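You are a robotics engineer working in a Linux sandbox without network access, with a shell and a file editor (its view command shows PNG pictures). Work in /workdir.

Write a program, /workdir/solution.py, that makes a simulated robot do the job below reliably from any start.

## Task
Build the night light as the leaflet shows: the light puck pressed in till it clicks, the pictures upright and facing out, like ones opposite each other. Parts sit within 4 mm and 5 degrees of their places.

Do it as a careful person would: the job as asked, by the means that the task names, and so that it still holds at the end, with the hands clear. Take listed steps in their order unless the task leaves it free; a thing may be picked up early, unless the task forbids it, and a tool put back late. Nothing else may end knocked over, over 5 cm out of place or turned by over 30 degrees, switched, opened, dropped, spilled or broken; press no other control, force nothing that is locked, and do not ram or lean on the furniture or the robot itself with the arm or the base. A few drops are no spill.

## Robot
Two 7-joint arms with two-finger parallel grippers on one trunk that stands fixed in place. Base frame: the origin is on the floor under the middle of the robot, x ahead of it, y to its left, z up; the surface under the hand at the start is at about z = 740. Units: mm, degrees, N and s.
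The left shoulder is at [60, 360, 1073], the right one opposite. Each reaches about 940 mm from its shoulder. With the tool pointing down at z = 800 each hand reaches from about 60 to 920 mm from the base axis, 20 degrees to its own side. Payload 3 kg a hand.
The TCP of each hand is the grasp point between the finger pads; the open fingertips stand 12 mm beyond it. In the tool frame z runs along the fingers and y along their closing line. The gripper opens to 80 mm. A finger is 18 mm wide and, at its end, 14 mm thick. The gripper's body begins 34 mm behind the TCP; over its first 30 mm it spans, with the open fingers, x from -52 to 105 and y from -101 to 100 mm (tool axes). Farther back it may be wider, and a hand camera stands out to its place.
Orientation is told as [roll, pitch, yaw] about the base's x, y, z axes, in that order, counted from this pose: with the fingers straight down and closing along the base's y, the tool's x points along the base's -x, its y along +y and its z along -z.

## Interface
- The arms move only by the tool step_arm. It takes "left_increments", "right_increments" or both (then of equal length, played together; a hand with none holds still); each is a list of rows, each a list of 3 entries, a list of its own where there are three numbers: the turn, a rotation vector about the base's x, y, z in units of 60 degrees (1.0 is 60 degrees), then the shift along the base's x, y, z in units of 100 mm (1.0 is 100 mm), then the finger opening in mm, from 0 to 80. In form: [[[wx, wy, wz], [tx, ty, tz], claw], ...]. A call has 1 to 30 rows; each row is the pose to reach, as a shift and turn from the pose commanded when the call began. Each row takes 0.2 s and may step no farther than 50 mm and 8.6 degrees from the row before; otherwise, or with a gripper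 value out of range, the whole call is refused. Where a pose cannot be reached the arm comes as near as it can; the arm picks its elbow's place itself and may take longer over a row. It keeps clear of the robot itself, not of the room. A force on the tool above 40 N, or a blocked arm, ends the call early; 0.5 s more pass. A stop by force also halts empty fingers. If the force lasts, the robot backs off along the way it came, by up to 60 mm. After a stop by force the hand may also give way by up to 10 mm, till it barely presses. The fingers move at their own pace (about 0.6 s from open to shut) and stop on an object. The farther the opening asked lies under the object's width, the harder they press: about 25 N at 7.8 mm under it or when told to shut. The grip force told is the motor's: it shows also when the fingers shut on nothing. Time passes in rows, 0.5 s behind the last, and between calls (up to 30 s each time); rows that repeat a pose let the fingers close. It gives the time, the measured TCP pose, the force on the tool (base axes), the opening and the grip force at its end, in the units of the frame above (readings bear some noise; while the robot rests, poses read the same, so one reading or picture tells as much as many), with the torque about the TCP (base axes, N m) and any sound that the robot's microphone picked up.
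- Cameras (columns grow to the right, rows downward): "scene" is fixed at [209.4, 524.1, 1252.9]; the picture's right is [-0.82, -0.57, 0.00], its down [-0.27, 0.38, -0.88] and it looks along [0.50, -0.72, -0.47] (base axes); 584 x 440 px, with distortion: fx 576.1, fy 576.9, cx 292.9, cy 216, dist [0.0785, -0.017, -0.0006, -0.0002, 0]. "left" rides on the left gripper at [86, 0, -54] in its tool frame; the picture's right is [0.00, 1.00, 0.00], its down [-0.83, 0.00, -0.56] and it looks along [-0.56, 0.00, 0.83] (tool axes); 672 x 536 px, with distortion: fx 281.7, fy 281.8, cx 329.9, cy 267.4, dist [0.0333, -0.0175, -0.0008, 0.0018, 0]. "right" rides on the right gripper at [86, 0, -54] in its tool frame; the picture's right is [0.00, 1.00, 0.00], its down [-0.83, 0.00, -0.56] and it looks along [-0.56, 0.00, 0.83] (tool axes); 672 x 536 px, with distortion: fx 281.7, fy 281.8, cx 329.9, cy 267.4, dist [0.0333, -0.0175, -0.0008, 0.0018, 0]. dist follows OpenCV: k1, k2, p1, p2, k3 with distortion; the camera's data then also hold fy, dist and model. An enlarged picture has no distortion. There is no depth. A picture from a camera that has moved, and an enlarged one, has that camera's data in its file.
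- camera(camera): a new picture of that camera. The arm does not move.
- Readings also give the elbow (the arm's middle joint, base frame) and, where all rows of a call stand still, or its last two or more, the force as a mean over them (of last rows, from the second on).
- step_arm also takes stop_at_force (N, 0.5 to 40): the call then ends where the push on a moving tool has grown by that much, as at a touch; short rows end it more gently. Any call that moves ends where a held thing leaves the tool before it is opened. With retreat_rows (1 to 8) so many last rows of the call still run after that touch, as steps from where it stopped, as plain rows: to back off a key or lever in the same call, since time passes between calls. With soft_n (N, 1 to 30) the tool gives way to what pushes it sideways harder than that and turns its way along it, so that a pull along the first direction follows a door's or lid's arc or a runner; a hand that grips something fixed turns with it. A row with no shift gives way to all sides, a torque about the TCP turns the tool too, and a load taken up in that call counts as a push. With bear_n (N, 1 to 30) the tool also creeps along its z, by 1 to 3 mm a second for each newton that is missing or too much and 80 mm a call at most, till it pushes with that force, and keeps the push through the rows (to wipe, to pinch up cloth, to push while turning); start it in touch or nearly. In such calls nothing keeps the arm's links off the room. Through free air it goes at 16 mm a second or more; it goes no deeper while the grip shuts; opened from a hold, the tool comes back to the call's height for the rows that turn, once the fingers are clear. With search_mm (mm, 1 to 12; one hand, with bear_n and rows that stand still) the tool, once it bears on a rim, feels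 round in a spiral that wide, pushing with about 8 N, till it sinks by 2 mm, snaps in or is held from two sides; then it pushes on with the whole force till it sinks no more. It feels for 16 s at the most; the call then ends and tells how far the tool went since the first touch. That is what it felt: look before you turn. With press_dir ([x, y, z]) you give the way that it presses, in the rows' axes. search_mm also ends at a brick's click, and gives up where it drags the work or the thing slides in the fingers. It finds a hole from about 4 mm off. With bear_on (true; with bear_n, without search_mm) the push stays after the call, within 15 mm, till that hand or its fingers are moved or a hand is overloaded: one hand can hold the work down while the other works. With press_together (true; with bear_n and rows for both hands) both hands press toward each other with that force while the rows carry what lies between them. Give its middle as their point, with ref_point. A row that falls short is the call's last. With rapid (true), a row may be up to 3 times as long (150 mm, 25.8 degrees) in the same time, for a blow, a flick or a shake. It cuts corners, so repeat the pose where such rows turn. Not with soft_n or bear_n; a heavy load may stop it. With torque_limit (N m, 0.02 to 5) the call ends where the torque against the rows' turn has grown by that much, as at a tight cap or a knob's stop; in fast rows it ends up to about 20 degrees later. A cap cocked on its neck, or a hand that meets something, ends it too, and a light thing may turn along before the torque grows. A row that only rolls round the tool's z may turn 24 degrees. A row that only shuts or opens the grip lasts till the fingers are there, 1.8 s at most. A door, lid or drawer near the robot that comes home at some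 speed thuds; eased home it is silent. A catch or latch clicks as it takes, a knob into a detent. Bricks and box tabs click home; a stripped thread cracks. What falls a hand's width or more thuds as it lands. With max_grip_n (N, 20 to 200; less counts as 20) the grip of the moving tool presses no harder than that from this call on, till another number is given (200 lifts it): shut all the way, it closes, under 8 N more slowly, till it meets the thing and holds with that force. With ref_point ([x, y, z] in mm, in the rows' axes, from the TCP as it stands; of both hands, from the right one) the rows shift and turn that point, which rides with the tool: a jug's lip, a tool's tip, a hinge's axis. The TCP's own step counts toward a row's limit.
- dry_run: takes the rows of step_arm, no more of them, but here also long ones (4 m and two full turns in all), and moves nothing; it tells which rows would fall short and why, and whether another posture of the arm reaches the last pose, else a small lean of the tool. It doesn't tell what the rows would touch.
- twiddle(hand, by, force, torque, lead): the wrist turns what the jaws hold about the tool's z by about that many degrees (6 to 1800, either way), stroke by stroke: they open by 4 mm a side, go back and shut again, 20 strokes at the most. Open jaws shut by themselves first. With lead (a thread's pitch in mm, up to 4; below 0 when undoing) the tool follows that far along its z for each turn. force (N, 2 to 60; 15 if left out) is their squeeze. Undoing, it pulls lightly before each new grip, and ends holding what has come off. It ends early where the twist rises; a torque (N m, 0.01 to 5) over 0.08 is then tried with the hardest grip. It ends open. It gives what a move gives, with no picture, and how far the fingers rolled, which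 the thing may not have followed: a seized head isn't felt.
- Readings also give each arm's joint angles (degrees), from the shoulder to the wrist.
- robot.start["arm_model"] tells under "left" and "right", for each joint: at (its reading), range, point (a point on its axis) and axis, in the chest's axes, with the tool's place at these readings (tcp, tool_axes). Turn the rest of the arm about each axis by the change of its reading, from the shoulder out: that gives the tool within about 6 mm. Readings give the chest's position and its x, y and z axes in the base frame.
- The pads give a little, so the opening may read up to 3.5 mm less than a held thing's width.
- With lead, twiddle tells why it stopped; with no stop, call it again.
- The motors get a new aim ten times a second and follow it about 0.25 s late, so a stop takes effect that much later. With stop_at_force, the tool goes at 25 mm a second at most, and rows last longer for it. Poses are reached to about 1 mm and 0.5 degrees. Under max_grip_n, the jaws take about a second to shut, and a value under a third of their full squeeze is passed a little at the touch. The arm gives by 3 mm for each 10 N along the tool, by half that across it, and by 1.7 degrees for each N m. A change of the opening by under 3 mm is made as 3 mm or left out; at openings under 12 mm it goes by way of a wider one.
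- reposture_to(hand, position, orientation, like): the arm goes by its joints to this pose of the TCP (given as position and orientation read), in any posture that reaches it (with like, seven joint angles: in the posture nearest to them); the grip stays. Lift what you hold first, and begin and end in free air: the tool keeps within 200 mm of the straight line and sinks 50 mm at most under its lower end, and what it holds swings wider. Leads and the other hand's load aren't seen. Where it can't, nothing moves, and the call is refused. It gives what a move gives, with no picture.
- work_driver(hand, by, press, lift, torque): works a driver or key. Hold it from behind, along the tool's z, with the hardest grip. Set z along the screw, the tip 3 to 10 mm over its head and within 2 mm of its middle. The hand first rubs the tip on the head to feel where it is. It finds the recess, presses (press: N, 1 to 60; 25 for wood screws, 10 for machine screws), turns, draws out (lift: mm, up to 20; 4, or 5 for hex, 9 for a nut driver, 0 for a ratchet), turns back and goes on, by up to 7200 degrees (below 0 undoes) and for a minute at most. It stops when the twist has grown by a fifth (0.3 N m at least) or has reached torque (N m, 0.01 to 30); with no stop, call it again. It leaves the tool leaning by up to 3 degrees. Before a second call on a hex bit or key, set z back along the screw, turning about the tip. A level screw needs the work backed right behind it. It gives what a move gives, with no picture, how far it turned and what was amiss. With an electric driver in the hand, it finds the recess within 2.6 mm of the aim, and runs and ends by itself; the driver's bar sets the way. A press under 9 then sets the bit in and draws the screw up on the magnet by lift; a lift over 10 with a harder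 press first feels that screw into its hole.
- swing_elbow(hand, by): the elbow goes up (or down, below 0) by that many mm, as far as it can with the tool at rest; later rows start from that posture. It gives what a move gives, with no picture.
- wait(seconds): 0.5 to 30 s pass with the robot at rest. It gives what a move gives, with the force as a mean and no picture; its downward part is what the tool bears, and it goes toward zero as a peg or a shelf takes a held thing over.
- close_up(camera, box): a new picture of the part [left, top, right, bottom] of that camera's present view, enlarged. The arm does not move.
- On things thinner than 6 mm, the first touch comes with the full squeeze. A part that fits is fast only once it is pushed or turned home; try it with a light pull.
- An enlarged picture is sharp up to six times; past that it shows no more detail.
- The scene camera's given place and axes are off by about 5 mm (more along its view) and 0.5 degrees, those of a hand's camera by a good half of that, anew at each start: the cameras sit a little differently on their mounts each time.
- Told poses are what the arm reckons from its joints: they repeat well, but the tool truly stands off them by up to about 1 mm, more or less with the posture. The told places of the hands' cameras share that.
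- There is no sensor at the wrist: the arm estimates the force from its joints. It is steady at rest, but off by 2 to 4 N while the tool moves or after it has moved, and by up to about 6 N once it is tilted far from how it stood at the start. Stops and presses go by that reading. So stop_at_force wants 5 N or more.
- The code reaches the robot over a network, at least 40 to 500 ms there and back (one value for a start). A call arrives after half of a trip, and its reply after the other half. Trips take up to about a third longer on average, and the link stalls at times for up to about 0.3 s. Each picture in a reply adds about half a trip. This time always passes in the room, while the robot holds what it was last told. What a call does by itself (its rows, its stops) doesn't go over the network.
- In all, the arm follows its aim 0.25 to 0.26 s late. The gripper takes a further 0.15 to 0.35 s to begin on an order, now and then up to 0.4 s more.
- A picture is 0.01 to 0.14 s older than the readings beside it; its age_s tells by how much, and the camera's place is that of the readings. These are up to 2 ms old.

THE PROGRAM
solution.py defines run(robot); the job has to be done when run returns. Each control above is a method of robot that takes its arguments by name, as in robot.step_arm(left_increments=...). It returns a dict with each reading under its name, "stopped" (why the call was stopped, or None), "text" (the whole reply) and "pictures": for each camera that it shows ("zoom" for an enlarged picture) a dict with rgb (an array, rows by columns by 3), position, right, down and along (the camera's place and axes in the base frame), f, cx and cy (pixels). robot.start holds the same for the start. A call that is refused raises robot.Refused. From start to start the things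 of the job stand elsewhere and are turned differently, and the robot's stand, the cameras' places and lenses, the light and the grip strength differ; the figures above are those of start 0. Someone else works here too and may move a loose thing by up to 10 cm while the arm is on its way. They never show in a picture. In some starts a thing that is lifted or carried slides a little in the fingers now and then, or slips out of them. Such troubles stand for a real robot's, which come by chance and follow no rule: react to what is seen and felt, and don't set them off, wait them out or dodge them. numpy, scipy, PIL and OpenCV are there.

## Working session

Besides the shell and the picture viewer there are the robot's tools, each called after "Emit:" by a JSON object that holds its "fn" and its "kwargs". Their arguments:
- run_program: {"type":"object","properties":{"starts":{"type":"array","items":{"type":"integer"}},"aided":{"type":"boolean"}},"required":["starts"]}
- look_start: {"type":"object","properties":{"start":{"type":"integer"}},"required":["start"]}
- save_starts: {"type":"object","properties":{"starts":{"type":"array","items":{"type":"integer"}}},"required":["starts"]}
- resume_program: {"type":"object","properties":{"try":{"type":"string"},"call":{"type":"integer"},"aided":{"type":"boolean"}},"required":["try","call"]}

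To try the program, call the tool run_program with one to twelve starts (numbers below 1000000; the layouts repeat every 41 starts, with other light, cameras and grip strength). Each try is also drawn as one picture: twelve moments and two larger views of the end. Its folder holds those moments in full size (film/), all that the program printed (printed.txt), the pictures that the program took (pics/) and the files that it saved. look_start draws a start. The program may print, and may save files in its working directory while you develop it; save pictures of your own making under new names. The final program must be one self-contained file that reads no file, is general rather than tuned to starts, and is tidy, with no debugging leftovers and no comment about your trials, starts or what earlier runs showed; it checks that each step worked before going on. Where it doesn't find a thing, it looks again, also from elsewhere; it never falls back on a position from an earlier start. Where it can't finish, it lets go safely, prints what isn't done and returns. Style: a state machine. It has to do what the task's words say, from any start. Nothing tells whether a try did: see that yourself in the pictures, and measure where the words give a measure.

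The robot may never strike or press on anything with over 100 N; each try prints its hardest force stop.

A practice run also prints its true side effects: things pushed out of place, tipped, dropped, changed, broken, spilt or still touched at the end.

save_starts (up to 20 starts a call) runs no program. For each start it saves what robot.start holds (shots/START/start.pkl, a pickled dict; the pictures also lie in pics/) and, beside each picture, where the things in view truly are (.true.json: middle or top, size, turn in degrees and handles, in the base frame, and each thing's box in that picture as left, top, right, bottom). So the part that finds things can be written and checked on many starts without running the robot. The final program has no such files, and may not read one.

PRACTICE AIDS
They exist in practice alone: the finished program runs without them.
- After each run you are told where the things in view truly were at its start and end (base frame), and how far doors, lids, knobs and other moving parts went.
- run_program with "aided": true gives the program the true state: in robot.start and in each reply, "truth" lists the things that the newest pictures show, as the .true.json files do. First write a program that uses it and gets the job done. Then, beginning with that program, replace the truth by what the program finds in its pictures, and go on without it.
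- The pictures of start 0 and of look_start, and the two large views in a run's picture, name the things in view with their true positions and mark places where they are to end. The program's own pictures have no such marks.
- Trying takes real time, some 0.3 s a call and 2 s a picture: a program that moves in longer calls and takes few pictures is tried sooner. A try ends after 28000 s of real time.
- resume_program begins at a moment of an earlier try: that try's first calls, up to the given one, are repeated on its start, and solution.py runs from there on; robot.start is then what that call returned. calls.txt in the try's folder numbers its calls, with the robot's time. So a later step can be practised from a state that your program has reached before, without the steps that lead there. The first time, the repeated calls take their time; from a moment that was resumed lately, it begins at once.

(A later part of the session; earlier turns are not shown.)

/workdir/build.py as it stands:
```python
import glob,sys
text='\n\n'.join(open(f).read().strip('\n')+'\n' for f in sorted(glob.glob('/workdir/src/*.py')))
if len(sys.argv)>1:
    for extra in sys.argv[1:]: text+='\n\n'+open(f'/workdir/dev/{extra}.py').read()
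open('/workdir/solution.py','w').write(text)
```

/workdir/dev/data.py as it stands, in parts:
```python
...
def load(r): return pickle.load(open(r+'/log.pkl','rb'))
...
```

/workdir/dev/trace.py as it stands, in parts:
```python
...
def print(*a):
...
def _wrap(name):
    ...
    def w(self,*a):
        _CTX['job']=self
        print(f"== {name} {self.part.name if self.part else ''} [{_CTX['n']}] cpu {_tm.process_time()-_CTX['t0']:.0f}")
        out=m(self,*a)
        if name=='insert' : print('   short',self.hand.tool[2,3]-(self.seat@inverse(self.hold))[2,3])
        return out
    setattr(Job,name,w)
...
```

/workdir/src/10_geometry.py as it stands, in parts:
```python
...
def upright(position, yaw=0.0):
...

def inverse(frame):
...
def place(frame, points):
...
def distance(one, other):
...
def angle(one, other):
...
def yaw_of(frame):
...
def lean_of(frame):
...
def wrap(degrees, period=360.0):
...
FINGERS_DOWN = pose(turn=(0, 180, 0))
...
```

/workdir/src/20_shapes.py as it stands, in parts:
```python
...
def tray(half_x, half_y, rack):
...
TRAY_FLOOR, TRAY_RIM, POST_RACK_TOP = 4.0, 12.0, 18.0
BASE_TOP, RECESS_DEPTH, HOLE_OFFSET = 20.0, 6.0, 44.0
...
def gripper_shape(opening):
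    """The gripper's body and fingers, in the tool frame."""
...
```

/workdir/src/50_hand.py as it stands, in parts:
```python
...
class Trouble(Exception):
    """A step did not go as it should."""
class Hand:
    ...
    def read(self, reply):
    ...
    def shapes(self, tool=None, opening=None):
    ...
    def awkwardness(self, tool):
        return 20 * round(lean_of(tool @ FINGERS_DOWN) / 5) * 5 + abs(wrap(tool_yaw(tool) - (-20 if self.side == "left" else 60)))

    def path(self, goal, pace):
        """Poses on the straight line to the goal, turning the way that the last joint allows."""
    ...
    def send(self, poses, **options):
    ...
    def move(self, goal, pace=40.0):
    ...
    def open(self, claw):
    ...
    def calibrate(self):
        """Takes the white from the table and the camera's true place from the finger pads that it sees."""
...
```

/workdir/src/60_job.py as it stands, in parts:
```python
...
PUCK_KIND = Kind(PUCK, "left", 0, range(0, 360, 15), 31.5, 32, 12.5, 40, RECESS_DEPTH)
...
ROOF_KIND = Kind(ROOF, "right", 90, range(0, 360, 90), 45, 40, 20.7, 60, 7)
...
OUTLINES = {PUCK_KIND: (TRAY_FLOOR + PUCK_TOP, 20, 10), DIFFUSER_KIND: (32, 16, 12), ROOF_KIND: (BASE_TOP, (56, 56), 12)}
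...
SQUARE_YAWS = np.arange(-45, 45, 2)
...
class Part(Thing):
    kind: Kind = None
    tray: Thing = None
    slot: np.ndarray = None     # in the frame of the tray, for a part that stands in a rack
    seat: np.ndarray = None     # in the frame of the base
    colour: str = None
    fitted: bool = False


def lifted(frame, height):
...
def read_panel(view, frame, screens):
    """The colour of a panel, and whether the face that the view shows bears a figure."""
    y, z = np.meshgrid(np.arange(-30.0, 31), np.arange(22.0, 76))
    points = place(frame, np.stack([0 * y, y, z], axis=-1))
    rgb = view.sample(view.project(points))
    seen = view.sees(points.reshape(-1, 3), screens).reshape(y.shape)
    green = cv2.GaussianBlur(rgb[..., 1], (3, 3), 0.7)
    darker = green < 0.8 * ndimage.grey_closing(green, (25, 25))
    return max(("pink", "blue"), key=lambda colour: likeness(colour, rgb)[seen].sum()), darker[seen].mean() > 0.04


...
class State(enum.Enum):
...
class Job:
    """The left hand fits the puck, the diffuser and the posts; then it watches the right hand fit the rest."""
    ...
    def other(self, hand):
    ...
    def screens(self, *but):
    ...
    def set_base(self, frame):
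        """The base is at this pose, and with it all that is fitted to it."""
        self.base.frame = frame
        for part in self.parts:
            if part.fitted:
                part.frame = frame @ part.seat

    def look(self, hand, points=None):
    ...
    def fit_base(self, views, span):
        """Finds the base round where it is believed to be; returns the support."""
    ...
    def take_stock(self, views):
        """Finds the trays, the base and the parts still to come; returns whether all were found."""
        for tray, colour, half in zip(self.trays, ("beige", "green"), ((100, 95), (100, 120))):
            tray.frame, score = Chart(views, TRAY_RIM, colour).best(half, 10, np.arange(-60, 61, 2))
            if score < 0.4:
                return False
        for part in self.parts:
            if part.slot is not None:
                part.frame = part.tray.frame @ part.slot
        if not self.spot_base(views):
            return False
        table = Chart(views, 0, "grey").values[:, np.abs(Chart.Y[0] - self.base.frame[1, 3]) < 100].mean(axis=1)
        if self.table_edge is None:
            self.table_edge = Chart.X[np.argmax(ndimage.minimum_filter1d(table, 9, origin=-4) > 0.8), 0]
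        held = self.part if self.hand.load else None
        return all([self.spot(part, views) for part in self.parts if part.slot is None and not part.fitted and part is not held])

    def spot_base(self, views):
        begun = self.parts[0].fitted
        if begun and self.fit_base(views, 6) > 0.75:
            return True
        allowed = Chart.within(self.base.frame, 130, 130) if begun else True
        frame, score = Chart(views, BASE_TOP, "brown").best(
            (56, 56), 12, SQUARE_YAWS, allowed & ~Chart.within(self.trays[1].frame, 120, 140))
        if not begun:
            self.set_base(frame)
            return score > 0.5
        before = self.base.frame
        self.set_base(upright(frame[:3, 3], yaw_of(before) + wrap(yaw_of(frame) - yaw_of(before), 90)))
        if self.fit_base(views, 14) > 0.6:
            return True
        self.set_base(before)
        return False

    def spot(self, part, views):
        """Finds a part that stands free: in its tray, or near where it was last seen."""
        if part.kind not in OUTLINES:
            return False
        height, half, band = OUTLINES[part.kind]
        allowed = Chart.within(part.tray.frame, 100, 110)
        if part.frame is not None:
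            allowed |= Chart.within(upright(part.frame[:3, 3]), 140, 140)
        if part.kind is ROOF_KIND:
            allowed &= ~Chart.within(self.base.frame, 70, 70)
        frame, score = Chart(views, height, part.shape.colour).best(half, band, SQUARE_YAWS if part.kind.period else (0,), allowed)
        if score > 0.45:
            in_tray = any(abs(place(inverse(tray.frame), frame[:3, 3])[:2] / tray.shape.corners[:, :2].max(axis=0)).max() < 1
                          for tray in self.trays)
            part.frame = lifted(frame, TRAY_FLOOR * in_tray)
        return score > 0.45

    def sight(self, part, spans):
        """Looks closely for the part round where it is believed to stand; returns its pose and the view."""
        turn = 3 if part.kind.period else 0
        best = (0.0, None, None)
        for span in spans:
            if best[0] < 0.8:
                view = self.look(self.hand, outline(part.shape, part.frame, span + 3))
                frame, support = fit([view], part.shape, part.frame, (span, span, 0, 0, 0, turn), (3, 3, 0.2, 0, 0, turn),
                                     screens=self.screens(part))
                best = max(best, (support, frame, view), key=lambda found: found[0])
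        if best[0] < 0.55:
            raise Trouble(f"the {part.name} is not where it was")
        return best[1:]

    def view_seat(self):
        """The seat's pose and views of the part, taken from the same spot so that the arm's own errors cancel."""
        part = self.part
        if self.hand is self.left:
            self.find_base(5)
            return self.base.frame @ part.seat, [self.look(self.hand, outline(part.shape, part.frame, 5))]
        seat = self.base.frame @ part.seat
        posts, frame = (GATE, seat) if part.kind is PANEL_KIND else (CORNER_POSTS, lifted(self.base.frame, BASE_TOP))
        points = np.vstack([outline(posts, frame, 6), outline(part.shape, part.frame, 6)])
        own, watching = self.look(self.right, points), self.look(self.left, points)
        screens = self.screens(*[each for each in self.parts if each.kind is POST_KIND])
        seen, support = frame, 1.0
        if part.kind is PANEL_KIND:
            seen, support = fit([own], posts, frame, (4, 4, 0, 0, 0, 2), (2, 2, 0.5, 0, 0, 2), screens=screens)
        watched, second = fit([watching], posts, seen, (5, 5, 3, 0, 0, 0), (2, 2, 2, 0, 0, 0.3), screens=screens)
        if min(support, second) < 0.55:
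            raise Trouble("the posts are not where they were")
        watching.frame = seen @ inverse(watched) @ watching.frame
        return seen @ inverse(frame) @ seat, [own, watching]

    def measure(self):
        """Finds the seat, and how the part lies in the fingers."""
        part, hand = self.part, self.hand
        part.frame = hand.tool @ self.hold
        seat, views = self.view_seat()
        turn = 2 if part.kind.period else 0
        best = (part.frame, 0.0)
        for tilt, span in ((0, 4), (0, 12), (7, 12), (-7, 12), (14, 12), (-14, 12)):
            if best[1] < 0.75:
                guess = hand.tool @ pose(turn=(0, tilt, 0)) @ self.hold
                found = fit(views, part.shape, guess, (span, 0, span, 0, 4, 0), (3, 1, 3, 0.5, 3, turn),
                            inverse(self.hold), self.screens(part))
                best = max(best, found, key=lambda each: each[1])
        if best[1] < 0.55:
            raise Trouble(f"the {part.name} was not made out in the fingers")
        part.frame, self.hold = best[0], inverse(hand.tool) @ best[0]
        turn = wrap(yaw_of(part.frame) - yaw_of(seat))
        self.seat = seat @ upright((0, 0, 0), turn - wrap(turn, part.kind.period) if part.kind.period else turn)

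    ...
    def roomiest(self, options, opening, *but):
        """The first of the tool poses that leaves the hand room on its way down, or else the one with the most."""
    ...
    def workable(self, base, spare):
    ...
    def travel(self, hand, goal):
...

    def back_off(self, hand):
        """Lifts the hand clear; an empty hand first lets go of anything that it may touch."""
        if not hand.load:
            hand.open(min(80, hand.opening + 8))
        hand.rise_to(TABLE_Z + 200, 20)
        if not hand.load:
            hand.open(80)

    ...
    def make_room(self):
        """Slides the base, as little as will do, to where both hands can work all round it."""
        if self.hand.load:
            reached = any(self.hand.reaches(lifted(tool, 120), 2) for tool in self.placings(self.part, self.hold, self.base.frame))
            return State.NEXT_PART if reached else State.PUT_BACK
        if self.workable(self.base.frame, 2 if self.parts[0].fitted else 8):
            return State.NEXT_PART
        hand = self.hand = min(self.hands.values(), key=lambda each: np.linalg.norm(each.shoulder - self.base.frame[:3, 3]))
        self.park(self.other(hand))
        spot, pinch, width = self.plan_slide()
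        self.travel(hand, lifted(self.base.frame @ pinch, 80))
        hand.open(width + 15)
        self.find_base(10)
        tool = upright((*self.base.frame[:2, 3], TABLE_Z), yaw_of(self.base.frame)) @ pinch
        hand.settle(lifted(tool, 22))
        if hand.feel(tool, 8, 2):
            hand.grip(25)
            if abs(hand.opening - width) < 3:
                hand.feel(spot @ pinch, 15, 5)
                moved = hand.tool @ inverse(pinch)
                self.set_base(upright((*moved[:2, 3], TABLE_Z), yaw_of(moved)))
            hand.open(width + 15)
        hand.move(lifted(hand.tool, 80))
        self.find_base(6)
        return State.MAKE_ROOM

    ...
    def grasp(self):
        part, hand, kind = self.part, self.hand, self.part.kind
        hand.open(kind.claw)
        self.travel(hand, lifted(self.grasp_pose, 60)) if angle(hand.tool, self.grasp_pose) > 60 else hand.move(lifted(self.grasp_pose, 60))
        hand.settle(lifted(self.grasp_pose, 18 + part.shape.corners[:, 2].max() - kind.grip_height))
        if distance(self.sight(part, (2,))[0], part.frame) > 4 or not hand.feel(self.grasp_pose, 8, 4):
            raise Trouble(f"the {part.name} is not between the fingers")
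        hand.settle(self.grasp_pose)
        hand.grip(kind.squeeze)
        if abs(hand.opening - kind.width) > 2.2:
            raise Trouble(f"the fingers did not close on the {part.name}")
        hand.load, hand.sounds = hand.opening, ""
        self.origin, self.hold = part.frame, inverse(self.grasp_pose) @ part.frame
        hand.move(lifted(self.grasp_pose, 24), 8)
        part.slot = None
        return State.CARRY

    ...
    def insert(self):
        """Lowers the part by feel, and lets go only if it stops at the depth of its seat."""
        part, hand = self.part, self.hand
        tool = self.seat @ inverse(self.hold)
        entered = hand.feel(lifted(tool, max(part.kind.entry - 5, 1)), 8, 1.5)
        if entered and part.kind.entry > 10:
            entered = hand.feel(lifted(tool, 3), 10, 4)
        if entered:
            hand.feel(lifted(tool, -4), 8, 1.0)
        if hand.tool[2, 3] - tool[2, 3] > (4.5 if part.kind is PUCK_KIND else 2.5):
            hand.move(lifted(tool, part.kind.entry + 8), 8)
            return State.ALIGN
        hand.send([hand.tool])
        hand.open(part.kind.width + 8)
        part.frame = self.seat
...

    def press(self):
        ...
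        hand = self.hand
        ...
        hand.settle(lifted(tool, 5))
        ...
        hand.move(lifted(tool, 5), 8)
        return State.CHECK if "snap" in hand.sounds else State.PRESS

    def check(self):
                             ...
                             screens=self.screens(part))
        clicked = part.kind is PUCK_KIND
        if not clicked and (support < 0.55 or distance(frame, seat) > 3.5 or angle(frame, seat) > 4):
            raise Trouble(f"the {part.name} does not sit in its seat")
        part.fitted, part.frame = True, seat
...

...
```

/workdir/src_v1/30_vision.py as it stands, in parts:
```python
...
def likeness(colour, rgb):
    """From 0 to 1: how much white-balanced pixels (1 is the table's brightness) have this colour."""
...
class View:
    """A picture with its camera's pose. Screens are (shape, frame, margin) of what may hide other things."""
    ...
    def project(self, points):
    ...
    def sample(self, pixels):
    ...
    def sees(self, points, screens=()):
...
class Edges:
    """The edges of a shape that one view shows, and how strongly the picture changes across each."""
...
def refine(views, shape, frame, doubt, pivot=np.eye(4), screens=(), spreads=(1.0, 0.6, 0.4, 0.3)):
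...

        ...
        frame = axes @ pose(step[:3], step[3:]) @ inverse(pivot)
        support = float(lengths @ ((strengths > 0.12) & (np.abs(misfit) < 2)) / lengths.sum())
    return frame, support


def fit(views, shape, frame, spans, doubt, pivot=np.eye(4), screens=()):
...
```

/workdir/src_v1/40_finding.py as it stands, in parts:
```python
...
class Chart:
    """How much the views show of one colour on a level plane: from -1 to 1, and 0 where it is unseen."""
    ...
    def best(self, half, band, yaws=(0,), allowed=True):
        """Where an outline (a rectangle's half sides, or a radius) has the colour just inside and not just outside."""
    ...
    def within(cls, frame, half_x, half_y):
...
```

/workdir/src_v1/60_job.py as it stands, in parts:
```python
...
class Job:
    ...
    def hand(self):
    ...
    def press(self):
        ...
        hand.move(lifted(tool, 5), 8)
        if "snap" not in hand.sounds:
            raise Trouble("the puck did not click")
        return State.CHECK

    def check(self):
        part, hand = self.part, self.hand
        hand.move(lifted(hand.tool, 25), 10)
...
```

```bash
cd /workdir && python3 - <<'E'
p='/workdir/src/50_hand.py';s=open(p).read()
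s=s.replace('''        return 20 * round(lean_of(tool @ FINGERS_DOWN) / 5) * 5 + abs(''','''        return 20 * lean_of(tool @ FINGERS_DOWN) + abs(''')
open(p,'w').write(s)
p='/workdir/src/60_job.py';s=open(p).read()
def rep(a,b):
    global s
    assert s.count(a)==1,(s.count(a),a)
    s=s.replace(a,b)
rep('''        self.travel(hand, lifted(self.grasp_pose, 60)) if angle(hand.tool, self.grasp_pose) > 60 else hand.move(lifted(self.grasp_pose, 60))
''','''        if angle(hand.tool, self.grasp_pose) > 8:
            self.travel(hand, lifted(self.grasp_pose, 60))
        hand.move(lifted(self.grasp_pose, 45))
''')
rep('''        part.slot = None
''','')
rep('''        hand.send([hand.tool])
''','')
rep('''        return State.CHECK if "snap" in hand.sounds else State.PRESS
''','''        if "snap" not in hand.sounds:
            raise Trouble("the puck did not click")
        self.step_away()
        self.part.fitted = True
        return State.NEXT_PART
''')
rep('''        part, hand = self.part, self.hand
        hand.move(lifted(hand.tool, 25), 10)
        hand.open(80)
        hand.move(lifted(hand.tool, 35))
        if hand is self.right:
''','''        part = self.part
        self.step_away()
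        if self.hand is self.right:
''')
rep('''        clicked = part.kind is PUCK_KIND
        if not clicked and (support < 0.55 or distance(frame, seat) > 3.5 or angle(frame, seat) > 4):
''','''        if support < 0.55 or distance(frame, seat) > 3.5 or angle(frame, seat) > 4:
''')
rep('''    def back_off(self, hand):''','''    def step_away(self):
        self.hand.move(lifted(self.hand.tool, 25), 10)
        self.hand.open(80)
        self.hand.move(lifted(self.hand.tool, 35))

    def back_off(self, hand):''')
rep('''        if self.workable(self.base.frame, 2 if self.parts[0].fitted else 8):
''','''        if self.workable(self.base.frame, 8 if self.visits[State.MAKE_ROOM, self.parts[0]] == 1 else 2):
''')
rep('''        for part in self.parts:
            if part.slot is not None:
                part.frame = part.tray.frame @ part.slot
''','''        for part in self.parts:
            if part.slot is not None and not part.sought:
                part.frame = part.tray.frame @ part.slot
''')
rep('''        return all([self.spot(part, views) for part in self.parts if part.slot is None and not part.fitted and part is not held])
''','''        return all([self.spot(part, views) for part in self.parts
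                    if (part.slot is None or part.sought) and not part.fitted and part is not held])
''')
rep('''    fitted: bool = False
''','''    sought: bool = False        # a hand has gone for it, so it may have left its slot
    fitted: bool = False
''')
rep('''        part, hand = self.part, self.hand
        grip = self.roomiest(self.useful''','''        part, hand = self.part, self.hand
        part.sought = True
        grip = self.roomiest(self.useful''')
a=s.index('    def spot_base(');b=s.index('    def sight(')
s=s[:a]+'''    def spot_base(self, views):
        before, begun = self.base.frame, self.parts[0].fitted
        allowed = Chart.within(before, 130, 130) if begun else True
        frame, score = Chart(views, BASE_TOP, "brown").best(
            (56, 56), 12, SQUARE_YAWS, allowed & ~Chart.within(self.trays[1].frame, 120, 140))
        if not begun:
            self.set_base(frame)
            return score > 0.5
        fits = []
        for guess in (before, upright(frame[:3, 3], yaw_of(before) + wrap(yaw_of(frame) - yaw_of(before), 90))):
            self.set_base(guess)
            fits.append((self.fit_base(views, 12), self.base.frame))
        support, frame = max(fits, key=lambda found: found[0])
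        self.set_base(frame if support > 0.6 and (distance(frame, before) > 4 or angle(frame, before) > 3) else before)
        return support > 0.6

    def spot(self, part, views):
        """Finds a part in its slot or its seat, or standing free in its tray or near where it was last seen."""
        guesses = [self.base.frame @ part.seat] if part.sought else []
        if part.slot is not None:
            guesses.append(part.tray.frame @ part.slot)
        if part.kind in OUTLINES:
            allowed = Chart.within(part.tray.frame, 100, 110)
            if part.frame is not None:
                allowed |= Chart.within(upright(part.frame[:3, 3]), 140, 140)
            if part.kind is ROOF_KIND:
                allowed &= ~Chart.within(self.base.frame, 70, 70)
            height, half, band = OUTLINES[part.kind]
            frame, score = Chart(views, height, part.shape.colour).best(half, band, SQUARE_YAWS if part.kind.period else (0,), allowed)
            if score > 0.45:
                guesses.append(lifted(frame, self.floor_at(frame)))
        turn = 3 if part.kind.period else 0
        fits = [fit(views, part.shape, guess, (5, 5, 0, 0, 0, turn), (3, 3, 0.2, 0, 0, turn), screens=self.screens(part))
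                for guess in guesses]
        frame, support = max(fits, key=lambda found: found[1], default=(None, 0.0))
        if support > 0.5:
            part.frame = frame
        return support > 0.5

    def floor_at(self, frame):
        """How far above the table a thing stands at this spot."""
        inside = [np.abs(place(inverse(tray.frame), frame[:3, 3])[:2]) < tray.shape.corners[:, :2].max(axis=0) for tray in self.trays]
        return TRAY_FLOOR * np.all(inside, axis=1).any()

'''+s[b:]
open(p,'w').write(s)
E
python3 build.py trace
cat > dev/rec.py <<'E'
"""Loads a try's recorded pictures as Views, with the calibration worked out again."""
import sys,pickle,glob,cv2,numpy as np,types
def module():
    text='\n\n'.join(open(f).read() for f in sorted(glob.glob('/workdir/src/*.py')))
    m=types.ModuleType('sol');sys.modules['sol']=m;exec(compile(text,'sol','exec'),m.__dict__);return m
S=module();np.set_printoptions(precision=2,suppress=True,linewidth=200)
class Rec:
    def __init__(s,run):
        s.start,s.log=pickle.load(open(run+'/log.pkl','rb'));s.Refused=Exception;s.run=run
        files=sorted((f for f in glob.glob(run+'/pics/*.png') if '/000_' not in f),key=lambda f:int(f.split('/')[-1].split('_')[0]))
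        s.files={}
        for i,(n,k,r) in enumerate(s.log):
            for p in r['pictures']: s.files[i+1]=files.pop(0)
        for k,p in s.start['pictures'].items(): p['rgb']=cv2.imread(f'{run}/pics/000_{k}.png')[...,::-1].copy()
        s.job=S.Job(s)
        for side,h in s.job.hands.items():
            s.n=next(i+1 for i,(n,k,r) in enumerate(s.log) if n=='camera' and k['camera']==side); s.sync(s.n); h.calibrate()
    def sync(s,n):
        for h in s.job.hands.values():
            r=next((r for _,_,r in s.log[:n][::-1] if h.side+'_position' in r),s.start); h.read(r)
    def camera(s,**kw):
        r=s.log[s.n-1][2]; return {'pictures':{k:dict(p,rgb=cv2.imread(s.files[s.n])[...,::-1].copy()) for k,p in r['pictures'].items()}}
    def view(s,n):
        s.n=n;s.sync(n);h=s.job.hands[s.log[n-1][1]['camera']];pic=list(s.camera()['pictures'].values())[0]
        return S.View(pic,h.tool@h.mount,h.white,[(S.gripper_shape(round(h.opening)),h.tool,0.4)]+[(*x,3.0) for x in s.job.other(h).shapes()])
    def truth(s,n,name): return [x for x in s.log[n-1][2]['truth'] if name in x['name']]
    def fits(s,state,shape):
        import re;st=''
        for l in open(s.run+'/trace.txt'):
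            if l.startswith('=='): st=l[3:]
            m=re.match(r'\s+fit\[(\d+)\] (\w+) at \[(.*?)\] yaw (\S+)',l)
            if m and st.startswith(state) and m.group(2)==shape: yield int(m.group(1)),S.upright(np.array(m.group(3).split(),float),float(m.group(4)))
def draw(view,items):
    im=np.clip(view.rgb*140,0,255).astype(np.uint8)
    for shape,frame,*scr in items:
        e=S.Edges(view,shape,frame,1,scr[0] if scr else ())
        if e.count:
            for p in np.rint(e.pixels).astype(int): im[p[1],p[0]:p[0]+2]=(255,0,0); im[p[1]+1,p[0]:p[0]+2]=(0,255,0)
    return im
def sheet(ims,name,cols=3,scale=1):
    ims=[cv2.resize(i,None,fx=scale,fy=scale,interpolation=cv2.INTER_AREA) for i in ims]
    h=max(i.shape[0] for i in ims);w=max(i.shape[1] for i in ims)
    W=np.zeros((h*((len(ims)+cols-1)//cols),w*cols,3),np.uint8)
    for k,i in enumerate(ims): W[h*(k//cols):h*(k//cols)+i.shape[0],w*(k%cols):w*(k%cols)+i.shape[1]]=i
    cv2.imwrite('/workdir/pics/'+name,W[...,::-1])
E
cat > dev/t_face.py <<'E'
from rec import *
def share(view,frame):
    y, z = np.meshgrid(np.arange(-30.0, 31), np.arange(22.0, 76))
    points = S.place(frame, np.stack([0 * y, y, z], axis=-1)); rgb = view.sample(view.project(points))
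    seen = view.sees(points.reshape(-1, 3)).reshape(y.shape)
    green = cv2.GaussianBlur(rgb[..., 1], (3, 3), 0.7)
    return (green < 0.8 * S.ndimage.grey_closing(green, (25, 25)))[seen].mean(),seen.mean(),S.likeness('pink',rgb)[seen].mean(),S.likeness('blue',rgb)[seen].mean()
F=[];B=[];ims=[]
for run in sorted(glob.glob('/workdir/runs/012*')):
    R=Rec(run)
    for n,f in R.fits('locate panel','PANEL'): F.append(share(R.view(n),f))
    L=list(R.fits('align panel','PANEL'))
    for n,f in L[:2]: B.append(share(R.view(n),f))
    if run.endswith(('16','11')):
        for st,sh in(('locate roof','ROOF'),('locate diff','DIFFUSER'),('locate panel','PANEL')):
            n,f=next(R.fits(st,sh)); ims.append(draw(R.view(n),[(getattr(S,sh),f)]))
F=np.array(F);B=np.array(B)
for k,nm in((0,'pink'),(1,'blue')): print(nm,'min',F[k::2].min(0),'max',F[k::2].max(0))
print('back',np.sort(B[:,0]))
sheet(ims,'m1.jpg',3,.55)
E
cd dev && python3 t_face.py
```

```text
pink min [0.29 1.   1.   0.  ] max [0.32 1.   1.   0.  ]
blue min [0.37 1.   0.   0.97] max [0.39 1.   0.   0.99]
back [0.   0.   0.   0.   0.   0.   0.   0.   0.01 0.01 0.01 0.01 0.01 0.01 0.01 0.01 0.01 0.01 0.02 0.03 0.04 0.06 0.22 0.23]
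```

View /workdir/pics/m1.jpg

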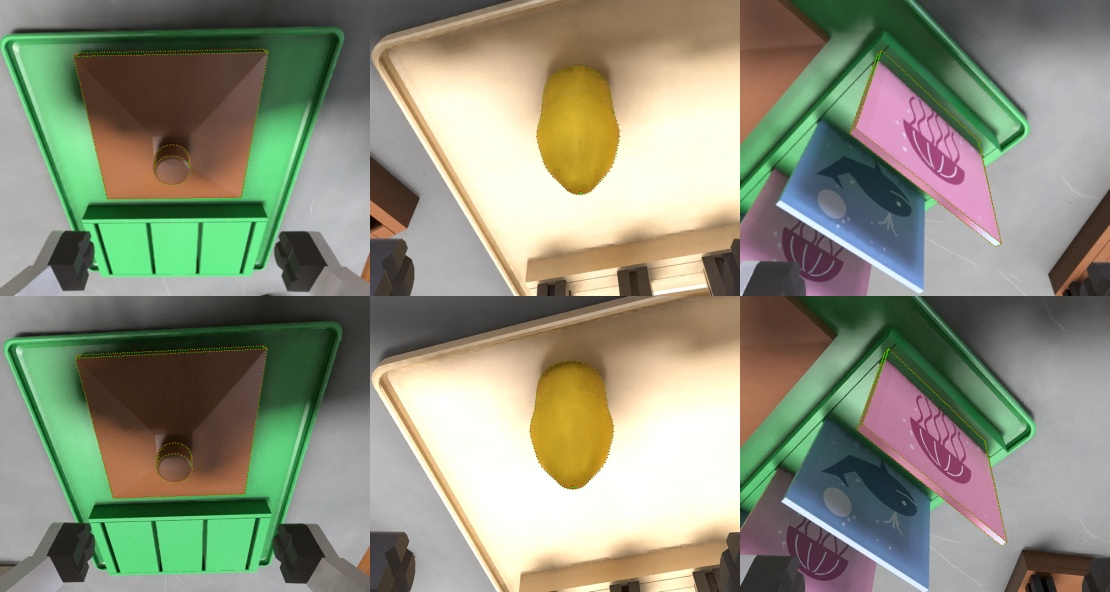

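```bash
cd /workdir && python3 - <<'E'
p='/workdir/src/60_job.py';s=open(p).read()
s=s.replace("darker[seen].mean() > 0.04","darker[seen].mean() > 0.12")
open(p,'w').write(s)
p='/workdir/src/30_vision.py';s=open(p).read()
a='''        support = float(lengths @ ((strengths > 0.12) & (np.abs(misfit) < 2)) / lengths.sum())
'''
b='''        votes = lengths * np.where(np.concatenate([edges.outline for edges in found]), 1, 0.4)
        support = float(np.average((strengths > 0.12) & (np.abs(misfit) < 2), weights=votes))
'''
assert a in s
open(p,'w').write(s.replace(a,b))
p='/workdir/dev/trace.py';s=open(p).read()
s=s.replace("        if name=='insert' : print('   short',self.hand.tool[2,3]-(self.seat@inverse(self.hold))[2,3])\n","        if name=='insert' : print('   short',round(self.hand.tool[2,3]-(self.seat@inverse(self.hold))[2,3],1))\n")
open(p,'w').write(s)
E
python3 build.py trace; python3 -c "
import sys;sys.path.insert(0,'/workdir');import solution"
```

```text
(no output)
```

Emit:
{"fn": "run_program", "kwargs": {"starts": [19,43,44,45,46,47], "aided": true}}

```text
start 19: the program ran to its end; ended at 604 s after 444 calls; force stops 0; side effects: none; picture: runs/013_start19/film.png
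truly, at the start (base frame, mm): lamp base middle [706.0, -153.0, 750.0], turned -85.0 degrees; yellow diffuser middle [596.0, 26.0, 772.0], turned -83.0 degrees; lamp post middle [676.0, 143.0, 794.0], turned -83.0 degrees; lamp post middle [682.0, 100.0, 794.0], turned -83.0 degrees; lamp post middle [688.0, 56.0, 794.0], turned -83.0 degrees; lamp post middle [693.0, 12.0, 794.0], turned -83.0 degrees; whale panel middle [704.0, -342.0, 785.0], turned -96.0 degrees; jellyfish panel middle [658.0, -338.0, 785.0], turned -96.0 degrees; jellyfish panel middle [567.0, -328.0, 785.0], turned -96.0 degrees; whale panel middle [612.0, -333.0, 785.0], turned -96.0 degrees; lamp roof middle [623.0, -453.0, 768.0], turned -96.0 degrees; light puck middle [585.0, 106.0, 761.0], turned -83.0 degrees; beige lamp tray middle [630.0, 71.0, 749.0], turned -83.0 degrees; night light leaflet middle [943.0, -83.0, 873.0], turned -96.0 degrees
truly, at the end (base frame, mm): lamp base middle [607.0, -114.0, 750.0], turned -85.0 degrees; yellow diffuser middle [606.0, -114.0, 800.0], turned -94.0 degrees; lamp post middle [559.0, -74.0, 796.0], turned -85.0 degrees; lamp post middle [567.0, -162.0, 796.0], turned 5.0 degrees; lamp post middle [647.0, -66.0, 796.0], turned 5.0 degrees; lamp post middle [654.0, -154.0, 796.0], turned 5.0 degrees; whale panel middle [602.0, -70.0, 801.0], turned 5.0 degrees; jellyfish panel middle [563.0, -118.0, 801.0], turned -85.0 degrees; jellyfish panel middle [650.0, -110.0, 801.0], turned 95.0 degrees; whale panel middle [611.0, -158.0, 801.0], turned 4.0 degrees; lamp roof middle [607.0, -115.0, 863.0], turned -85.0 degrees; light puck middle [607.0, -114.0, 771.0], turned -92.0 degrees; green lamp tray middle [626.0, -401.0, 751.0], turned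 -96.0 degrees
CHECK: the panel does not sit in its seat
CHECK: the panel does not sit in its seat
The night light is built.

start 43: the program ran to its end; ended at 462 s after 384 calls; force stops 0; side effects: none; picture: runs/013_start43/film.png
truly, at the start (base frame, mm): lamp base middle [621.0, 22.0, 750.0], turned 173.0 degrees; yellow diffuser middle [616.0, 178.0, 772.0], turned -148.0 degrees; lamp post middle [689.0, 298.0, 794.0], turned -86.0 degrees; lamp post middle [692.0, 254.0, 794.0], turned -86.0 degrees; lamp post middle [695.0, 210.0, 794.0], turned -86.0 degrees; lamp post middle [699.0, 166.0, 794.0], turned -86.0 degrees; whale panel middle [700.0, -149.0, 785.0], turned -90.0 degrees; jellyfish panel middle [654.0, -149.0, 785.0], turned -90.0 degrees; jellyfish panel middle [562.0, -149.0, 785.0], turned -90.0 degrees; whale panel middle [608.0, -149.0, 785.0], turned -90.0 degrees; lamp roof middle [631.0, -267.0, 768.0], turned -90.0 degrees; light puck middle [596.0, 265.0, 761.0], turned -86.0 degrees; beige lamp tray middle [639.0, 228.0, 749.0], turned -86.0 degrees; green lamp tray middle [631.0, -215.0, 751.0], turned -90.0 degrees
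truly, at the end (base frame, mm): lamp base middle [626.0, 23.0, 750.0], turned -163.0 degrees; yellow diffuser middle [626.0, 23.0, 800.0], turned -146.0 degrees; lamp post middle [571.0, 52.0, 796.0], turned -73.0 degrees; lamp post middle [597.0, -32.0, 796.0], turned 17.0 degrees; lamp post middle [655.0, 78.0, 796.0], turned 17.0 degrees; lamp post middle [681.0, -6.0, 796.0], turned 17.0 degrees; whale panel middle [614.0, 65.0, 801.0], turned -163.0 degrees; jellyfish panel middle [584.0, 10.0, 801.0], turned -73.0 degrees; jellyfish panel middle [668.0, 36.0, 801.0], turned 108.0 degrees; whale panel middle [639.0, -18.0, 801.0], turned 17.0 degrees; lamp roof middle [626.0, 23.0, 862.0], turned -163.0 degrees; light puck middle [626.0, 23.0, 771.0], turned -84.0 degrees; beige lamp tray middle [639.0, 228.0, 749.0], turned -86.0 degrees; green lamp tray middle [631.0, -215.0, 751.0], turned -91.0 degrees
The night light is built.

start 44: the program ran to its end; ended at 537 s after 405 calls; force stops 0; side effects: none; picture: runs/013_start44/film.png
truly, at the start (base frame, mm): lamp base middle [683.0, 28.0, 750.0], turned -102.0 degrees; yellow diffuser middle [649.0, 223.0, 772.0], turned -161.0 degrees; lamp post middle [684.0, 346.0, 794.0], turned -87.0 degrees; lamp post middle [686.0, 302.0, 794.0], turned -87.0 degrees; lamp post middle [688.0, 258.0, 794.0], turned -87.0 degrees; lamp post middle [691.0, 214.0, 794.0], turned -87.0 degrees; whale panel middle [721.0, -114.0, 785.0], turned -91.0 degrees; jellyfish panel middle [675.0, -113.0, 785.0], turned -91.0 degrees; jellyfish panel middle [583.0, -112.0, 785.0], turned -91.0 degrees; whale panel middle [629.0, -113.0, 785.0], turned -91.0 degrees; lamp roof middle [651.0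, -231.0, 768.0], turned -91.0 degrees; light puck middle [588.0, 303.0, 761.0], turned -155.0 degrees; green lamp tray middle [651.0, -179.0, 751.0], turned -91.0 degrees; beige lamp tray middle [632.0, 277.0, 749.0], turned -87.0 degrees
truly, at the end (base frame, mm): lamp base middle [682.0, 24.0, 750.0], turned -78.0 degrees; yellow diffuser middle [683.0, 24.0, 800.0], turned 0.0 degrees; lamp post middle [630.0, 58.0, 796.0], turned -78.0 degrees; lamp post middle [649.0, -28.0, 796.0], turned 12.0 degrees; lamp post middle [716.0, 76.0, 796.0], turned 13.0 degrees; lamp post middle [735.0, -10.0, 796.0], turned 12.0 degrees; whale panel middle [674.0, 68.0, 801.0], turned -168.0 degrees; jellyfish panel middle [639.0, 15.0, 801.0], turned -78.0 degrees; jellyfish panel middle [725.0, 34.0, 801.0], turned 102.0 degrees; whale panel middle [692.0, -18.0, 801.0], turned 12.0 degrees; lamp roof middle [682.0, 25.0, 863.0], turned -78.0 degrees; light puck middle [682.0, 24.0, 771.0], turned -174.0 degrees; beige lamp tray middle [632.0, 276.0, 749.0], turned -87.0 degrees
CHECK: the panel does not sit in its seat
The night light is built.

start 45: the program ran to its end; ended at 526 s after 404 calls; force stops 1, the hardest at 40 N; side effects: none; picture: runs/013_start45/film.png
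truly, at the start (base frame, mm): lamp base middle [755.0, -13.0, 750.0], turned -25.0 degrees; yellow diffuser middle [669.0, 172.0, 772.0], turned -6.0 degrees; lamp post middle [787.0, 297.0, 794.0], turned -93.0 degrees; lamp post middle [785.0, 254.0, 794.0], turned -93.0 degrees; lamp post middle [783.0, 210.0, 794.0], turned -93.0 degrees; lamp post middle [781.0, 166.0, 794.0], turned -93.0 degrees; whale panel middle [804.0, -208.0, 785.0], turned -108.0 degrees; jellyfish panel middle [760.0, -193.0, 785.0], turned -108.0 degrees; jellyfish panel middle [673.0, -164.0, 785.0], turned -108.0 degrees; whale panel middle [716.0, -179.0, 785.0], turned -108.0 degrees; lamp roof middle [701.0, -298.0, 768.0], turned -108.0 degrees; light puck middle [691.0, 276.0, 761.0], turned -93.0 degrees
truly, at the end (base frame, mm): lamp base middle [662.0, 0.0, 750.0], turned -43.0 degrees; yellow diffuser middle [662.0, 1.0, 800.0], turned -5.0 degrees; lamp post middle [660.0, 63.0, 796.0], turned -133.0 degrees; lamp post middle [600.0, -1.0, 796.0], turned -43.0 degrees; lamp post middle [724.0, 2.0, 796.0], turned -44.0 degrees; lamp post middle [664.0, -62.0, 796.0], turned -43.0 degrees; whale panel middle [693.0, 33.0, 801.0], turned 137.0 degrees; jellyfish panel middle [630.0, 30.0, 801.0], turned -133.0 degrees; jellyfish panel middle [695.0, -30.0, 801.0], turned 47.0 degrees; whale panel middle [632.0, -32.0, 801.0], turned -44.0 degrees; lamp roof middle [663.0, 1.0, 862.0], turned -134.0 degrees; light puck middle [662.0, 0.0, 771.0], turned -92.0 degrees
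truly, parts that move: brown mailer tuck flap turns from 90 (shut) to 0 (open) degrees: 0 at the start, 0 to 0 on the way, 0 at the end
  !![16] r [721.7   3.3 772. ] [ 0.5 -0.2 65. ] F [-1.4 -0.1  0.9] o 47.2 0.0 {'max_grip_n': 25} stopped in row 2 (right hand): the force on the tool passed its limit at 40 N (the readings are from after the stop); the commanded pose is now the me  q [ 10  65  29  67 -31  56 -23]
MAKE_ROOM: the base is not where it was
The night light is built.

start 46: the program ran to its end; ended at 590 s after 399 calls; force stops 0; side effects: none; picture: runs/013_start46/film.png
truly, at the start (base frame, mm): lamp base middle [687.0, 0.0, 750.0], turned -95.0 degrees; yellow diffuser middle [640.0, 191.0, 772.0], turned 95.0 degrees; lamp post middle [727.0, 290.0, 794.0], turned -99.0 degrees; lamp post middle [720.0, 247.0, 794.0], turned -99.0 degrees; lamp post middle [713.0, 203.0, 794.0], turned -99.0 degrees; lamp post middle [707.0, 160.0, 794.0], turned -99.0 degrees; whale panel middle [770.0, -187.0, 785.0], turned -93.0 degrees; jellyfish panel middle [724.0, -184.0, 785.0], turned -93.0 degrees; jellyfish panel middle [632.0, -179.0, 785.0], turned -93.0 degrees; whale panel middle [678.0, -182.0, 785.0], turned -93.0 degrees; lamp roof middle [695.0, -301.0, 768.0], turned -93.0 degrees; light puck middle [629.0, 279.0, 761.0], turned -99.0 degrees; green lamp tray middle [697.0, -249.0, 751.0], turned -93.0 degrees; beige lamp tray middle [662.0, 233.0, 749.0], turned -99.0 degrees
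truly, at the end (base frame, mm): lamp base middle [688.0, -1.0, 750.0], turned -80.0 degrees; yellow diffuser middle [688.0, -1.0, 800.0], turned 120.0 degrees; lamp post middle [637.0, 34.0, 796.0], turned -80.0 degrees; lamp post middle [652.0, -52.0, 796.0], turned 10.0 degrees; lamp post middle [724.0, 50.0, 796.0], turned 10.0 degrees; lamp post middle [739.0, -37.0, 796.0], turned 8.0 degrees; whale panel middle [681.0, 43.0, 801.0], turned -170.0 degrees; jellyfish panel middle [644.0, -10.0, 801.0], turned -80.0 degrees; jellyfish panel middle [732.0, 6.0, 801.0], turned 100.0 degrees; whale panel middle [696.0, -44.0, 801.0], turned 10.0 degrees; lamp roof middle [688.0, -2.0, 862.0], turned -80.0 degrees; light puck middle [688.0, -1.0, 771.0], turned -88.0 degrees; beige lamp tray middle [663.0, 233.0, 749.0], turned -99.0 degrees
LOCATE: the right hand has no way to get at its work
LOCATE: the right hand has no way to get at its work
The night light is built.

start 47: the program ran to its end; ended at 454 s after 377 calls; force stops 0; side effects: none; picture: runs/013_start47/film.png
truly, at the start (base frame, mm): lamp base middle [669.0, 76.0, 750.0], turned -78.0 degrees; yellow diffuser middle [591.0, 240.0, 772.0], turned -90.0 degrees; lamp post middle [686.0, 346.0, 794.0], turned -90.0 degrees; lamp post middle [686.0, 302.0, 794.0], turned -90.0 degrees; lamp post middle [686.0, 258.0, 794.0], turned -90.0 degrees; lamp post middle [686.0, 214.0, 794.0], turned -90.0 degrees; whale panel middle [707.0, -92.0, 785.0], turned -85.0 degrees; jellyfish panel middle [661.0, -96.0, 785.0], turned -85.0 degrees; jellyfish panel middle [570.0, -103.0, 785.0], turned -85.0 degrees; whale panel middle [616.0, -100.0, 785.0], turned -85.0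 degrees; lamp roof middle [648.0, -215.0, 768.0], turned -85.0 degrees; light puck middle [574.0, 312.0, 761.0], turned -43.0 degrees; green lamp tray middle [644.0, -163.0, 751.0], turned -85.0 degrees; beige lamp tray middle [631.0, 280.0, 749.0], turned -90.0 degrees
truly, at the end (base frame, mm): lamp base middle [660.0, 75.0, 750.0], turned -73.0 degrees; yellow diffuser middle [659.0, 74.0, 800.0], turned -89.0 degrees; lamp post middle [605.0, 104.0, 796.0], turned -73.0 degrees; lamp post middle [630.0, 20.0, 796.0], turned 17.0 degrees; lamp post middle [689.0, 129.0, 796.0], turned 17.0 degrees; lamp post middle [714.0, 45.0, 796.0], turned 17.0 degrees; whale panel middle [648.0, 116.0, 801.0], turned -163.0 degrees; jellyfish panel middle [618.0, 62.0, 801.0], turned -74.0 degrees; jellyfish panel middle [702.0, 87.0, 801.0], turned 107.0 degrees; whale panel middle [673.0, 33.0, 801.0], turned 16.0 degrees; lamp roof middle [660.0, 75.0, 862.0], turned -163.0 degrees; light puck middle [660.0, 75.0, 771.0], turned -42.0 degrees; beige lamp tray middle [631.0, 280.0, 749.0], turned -90.0 degrees
The night light is built.
```

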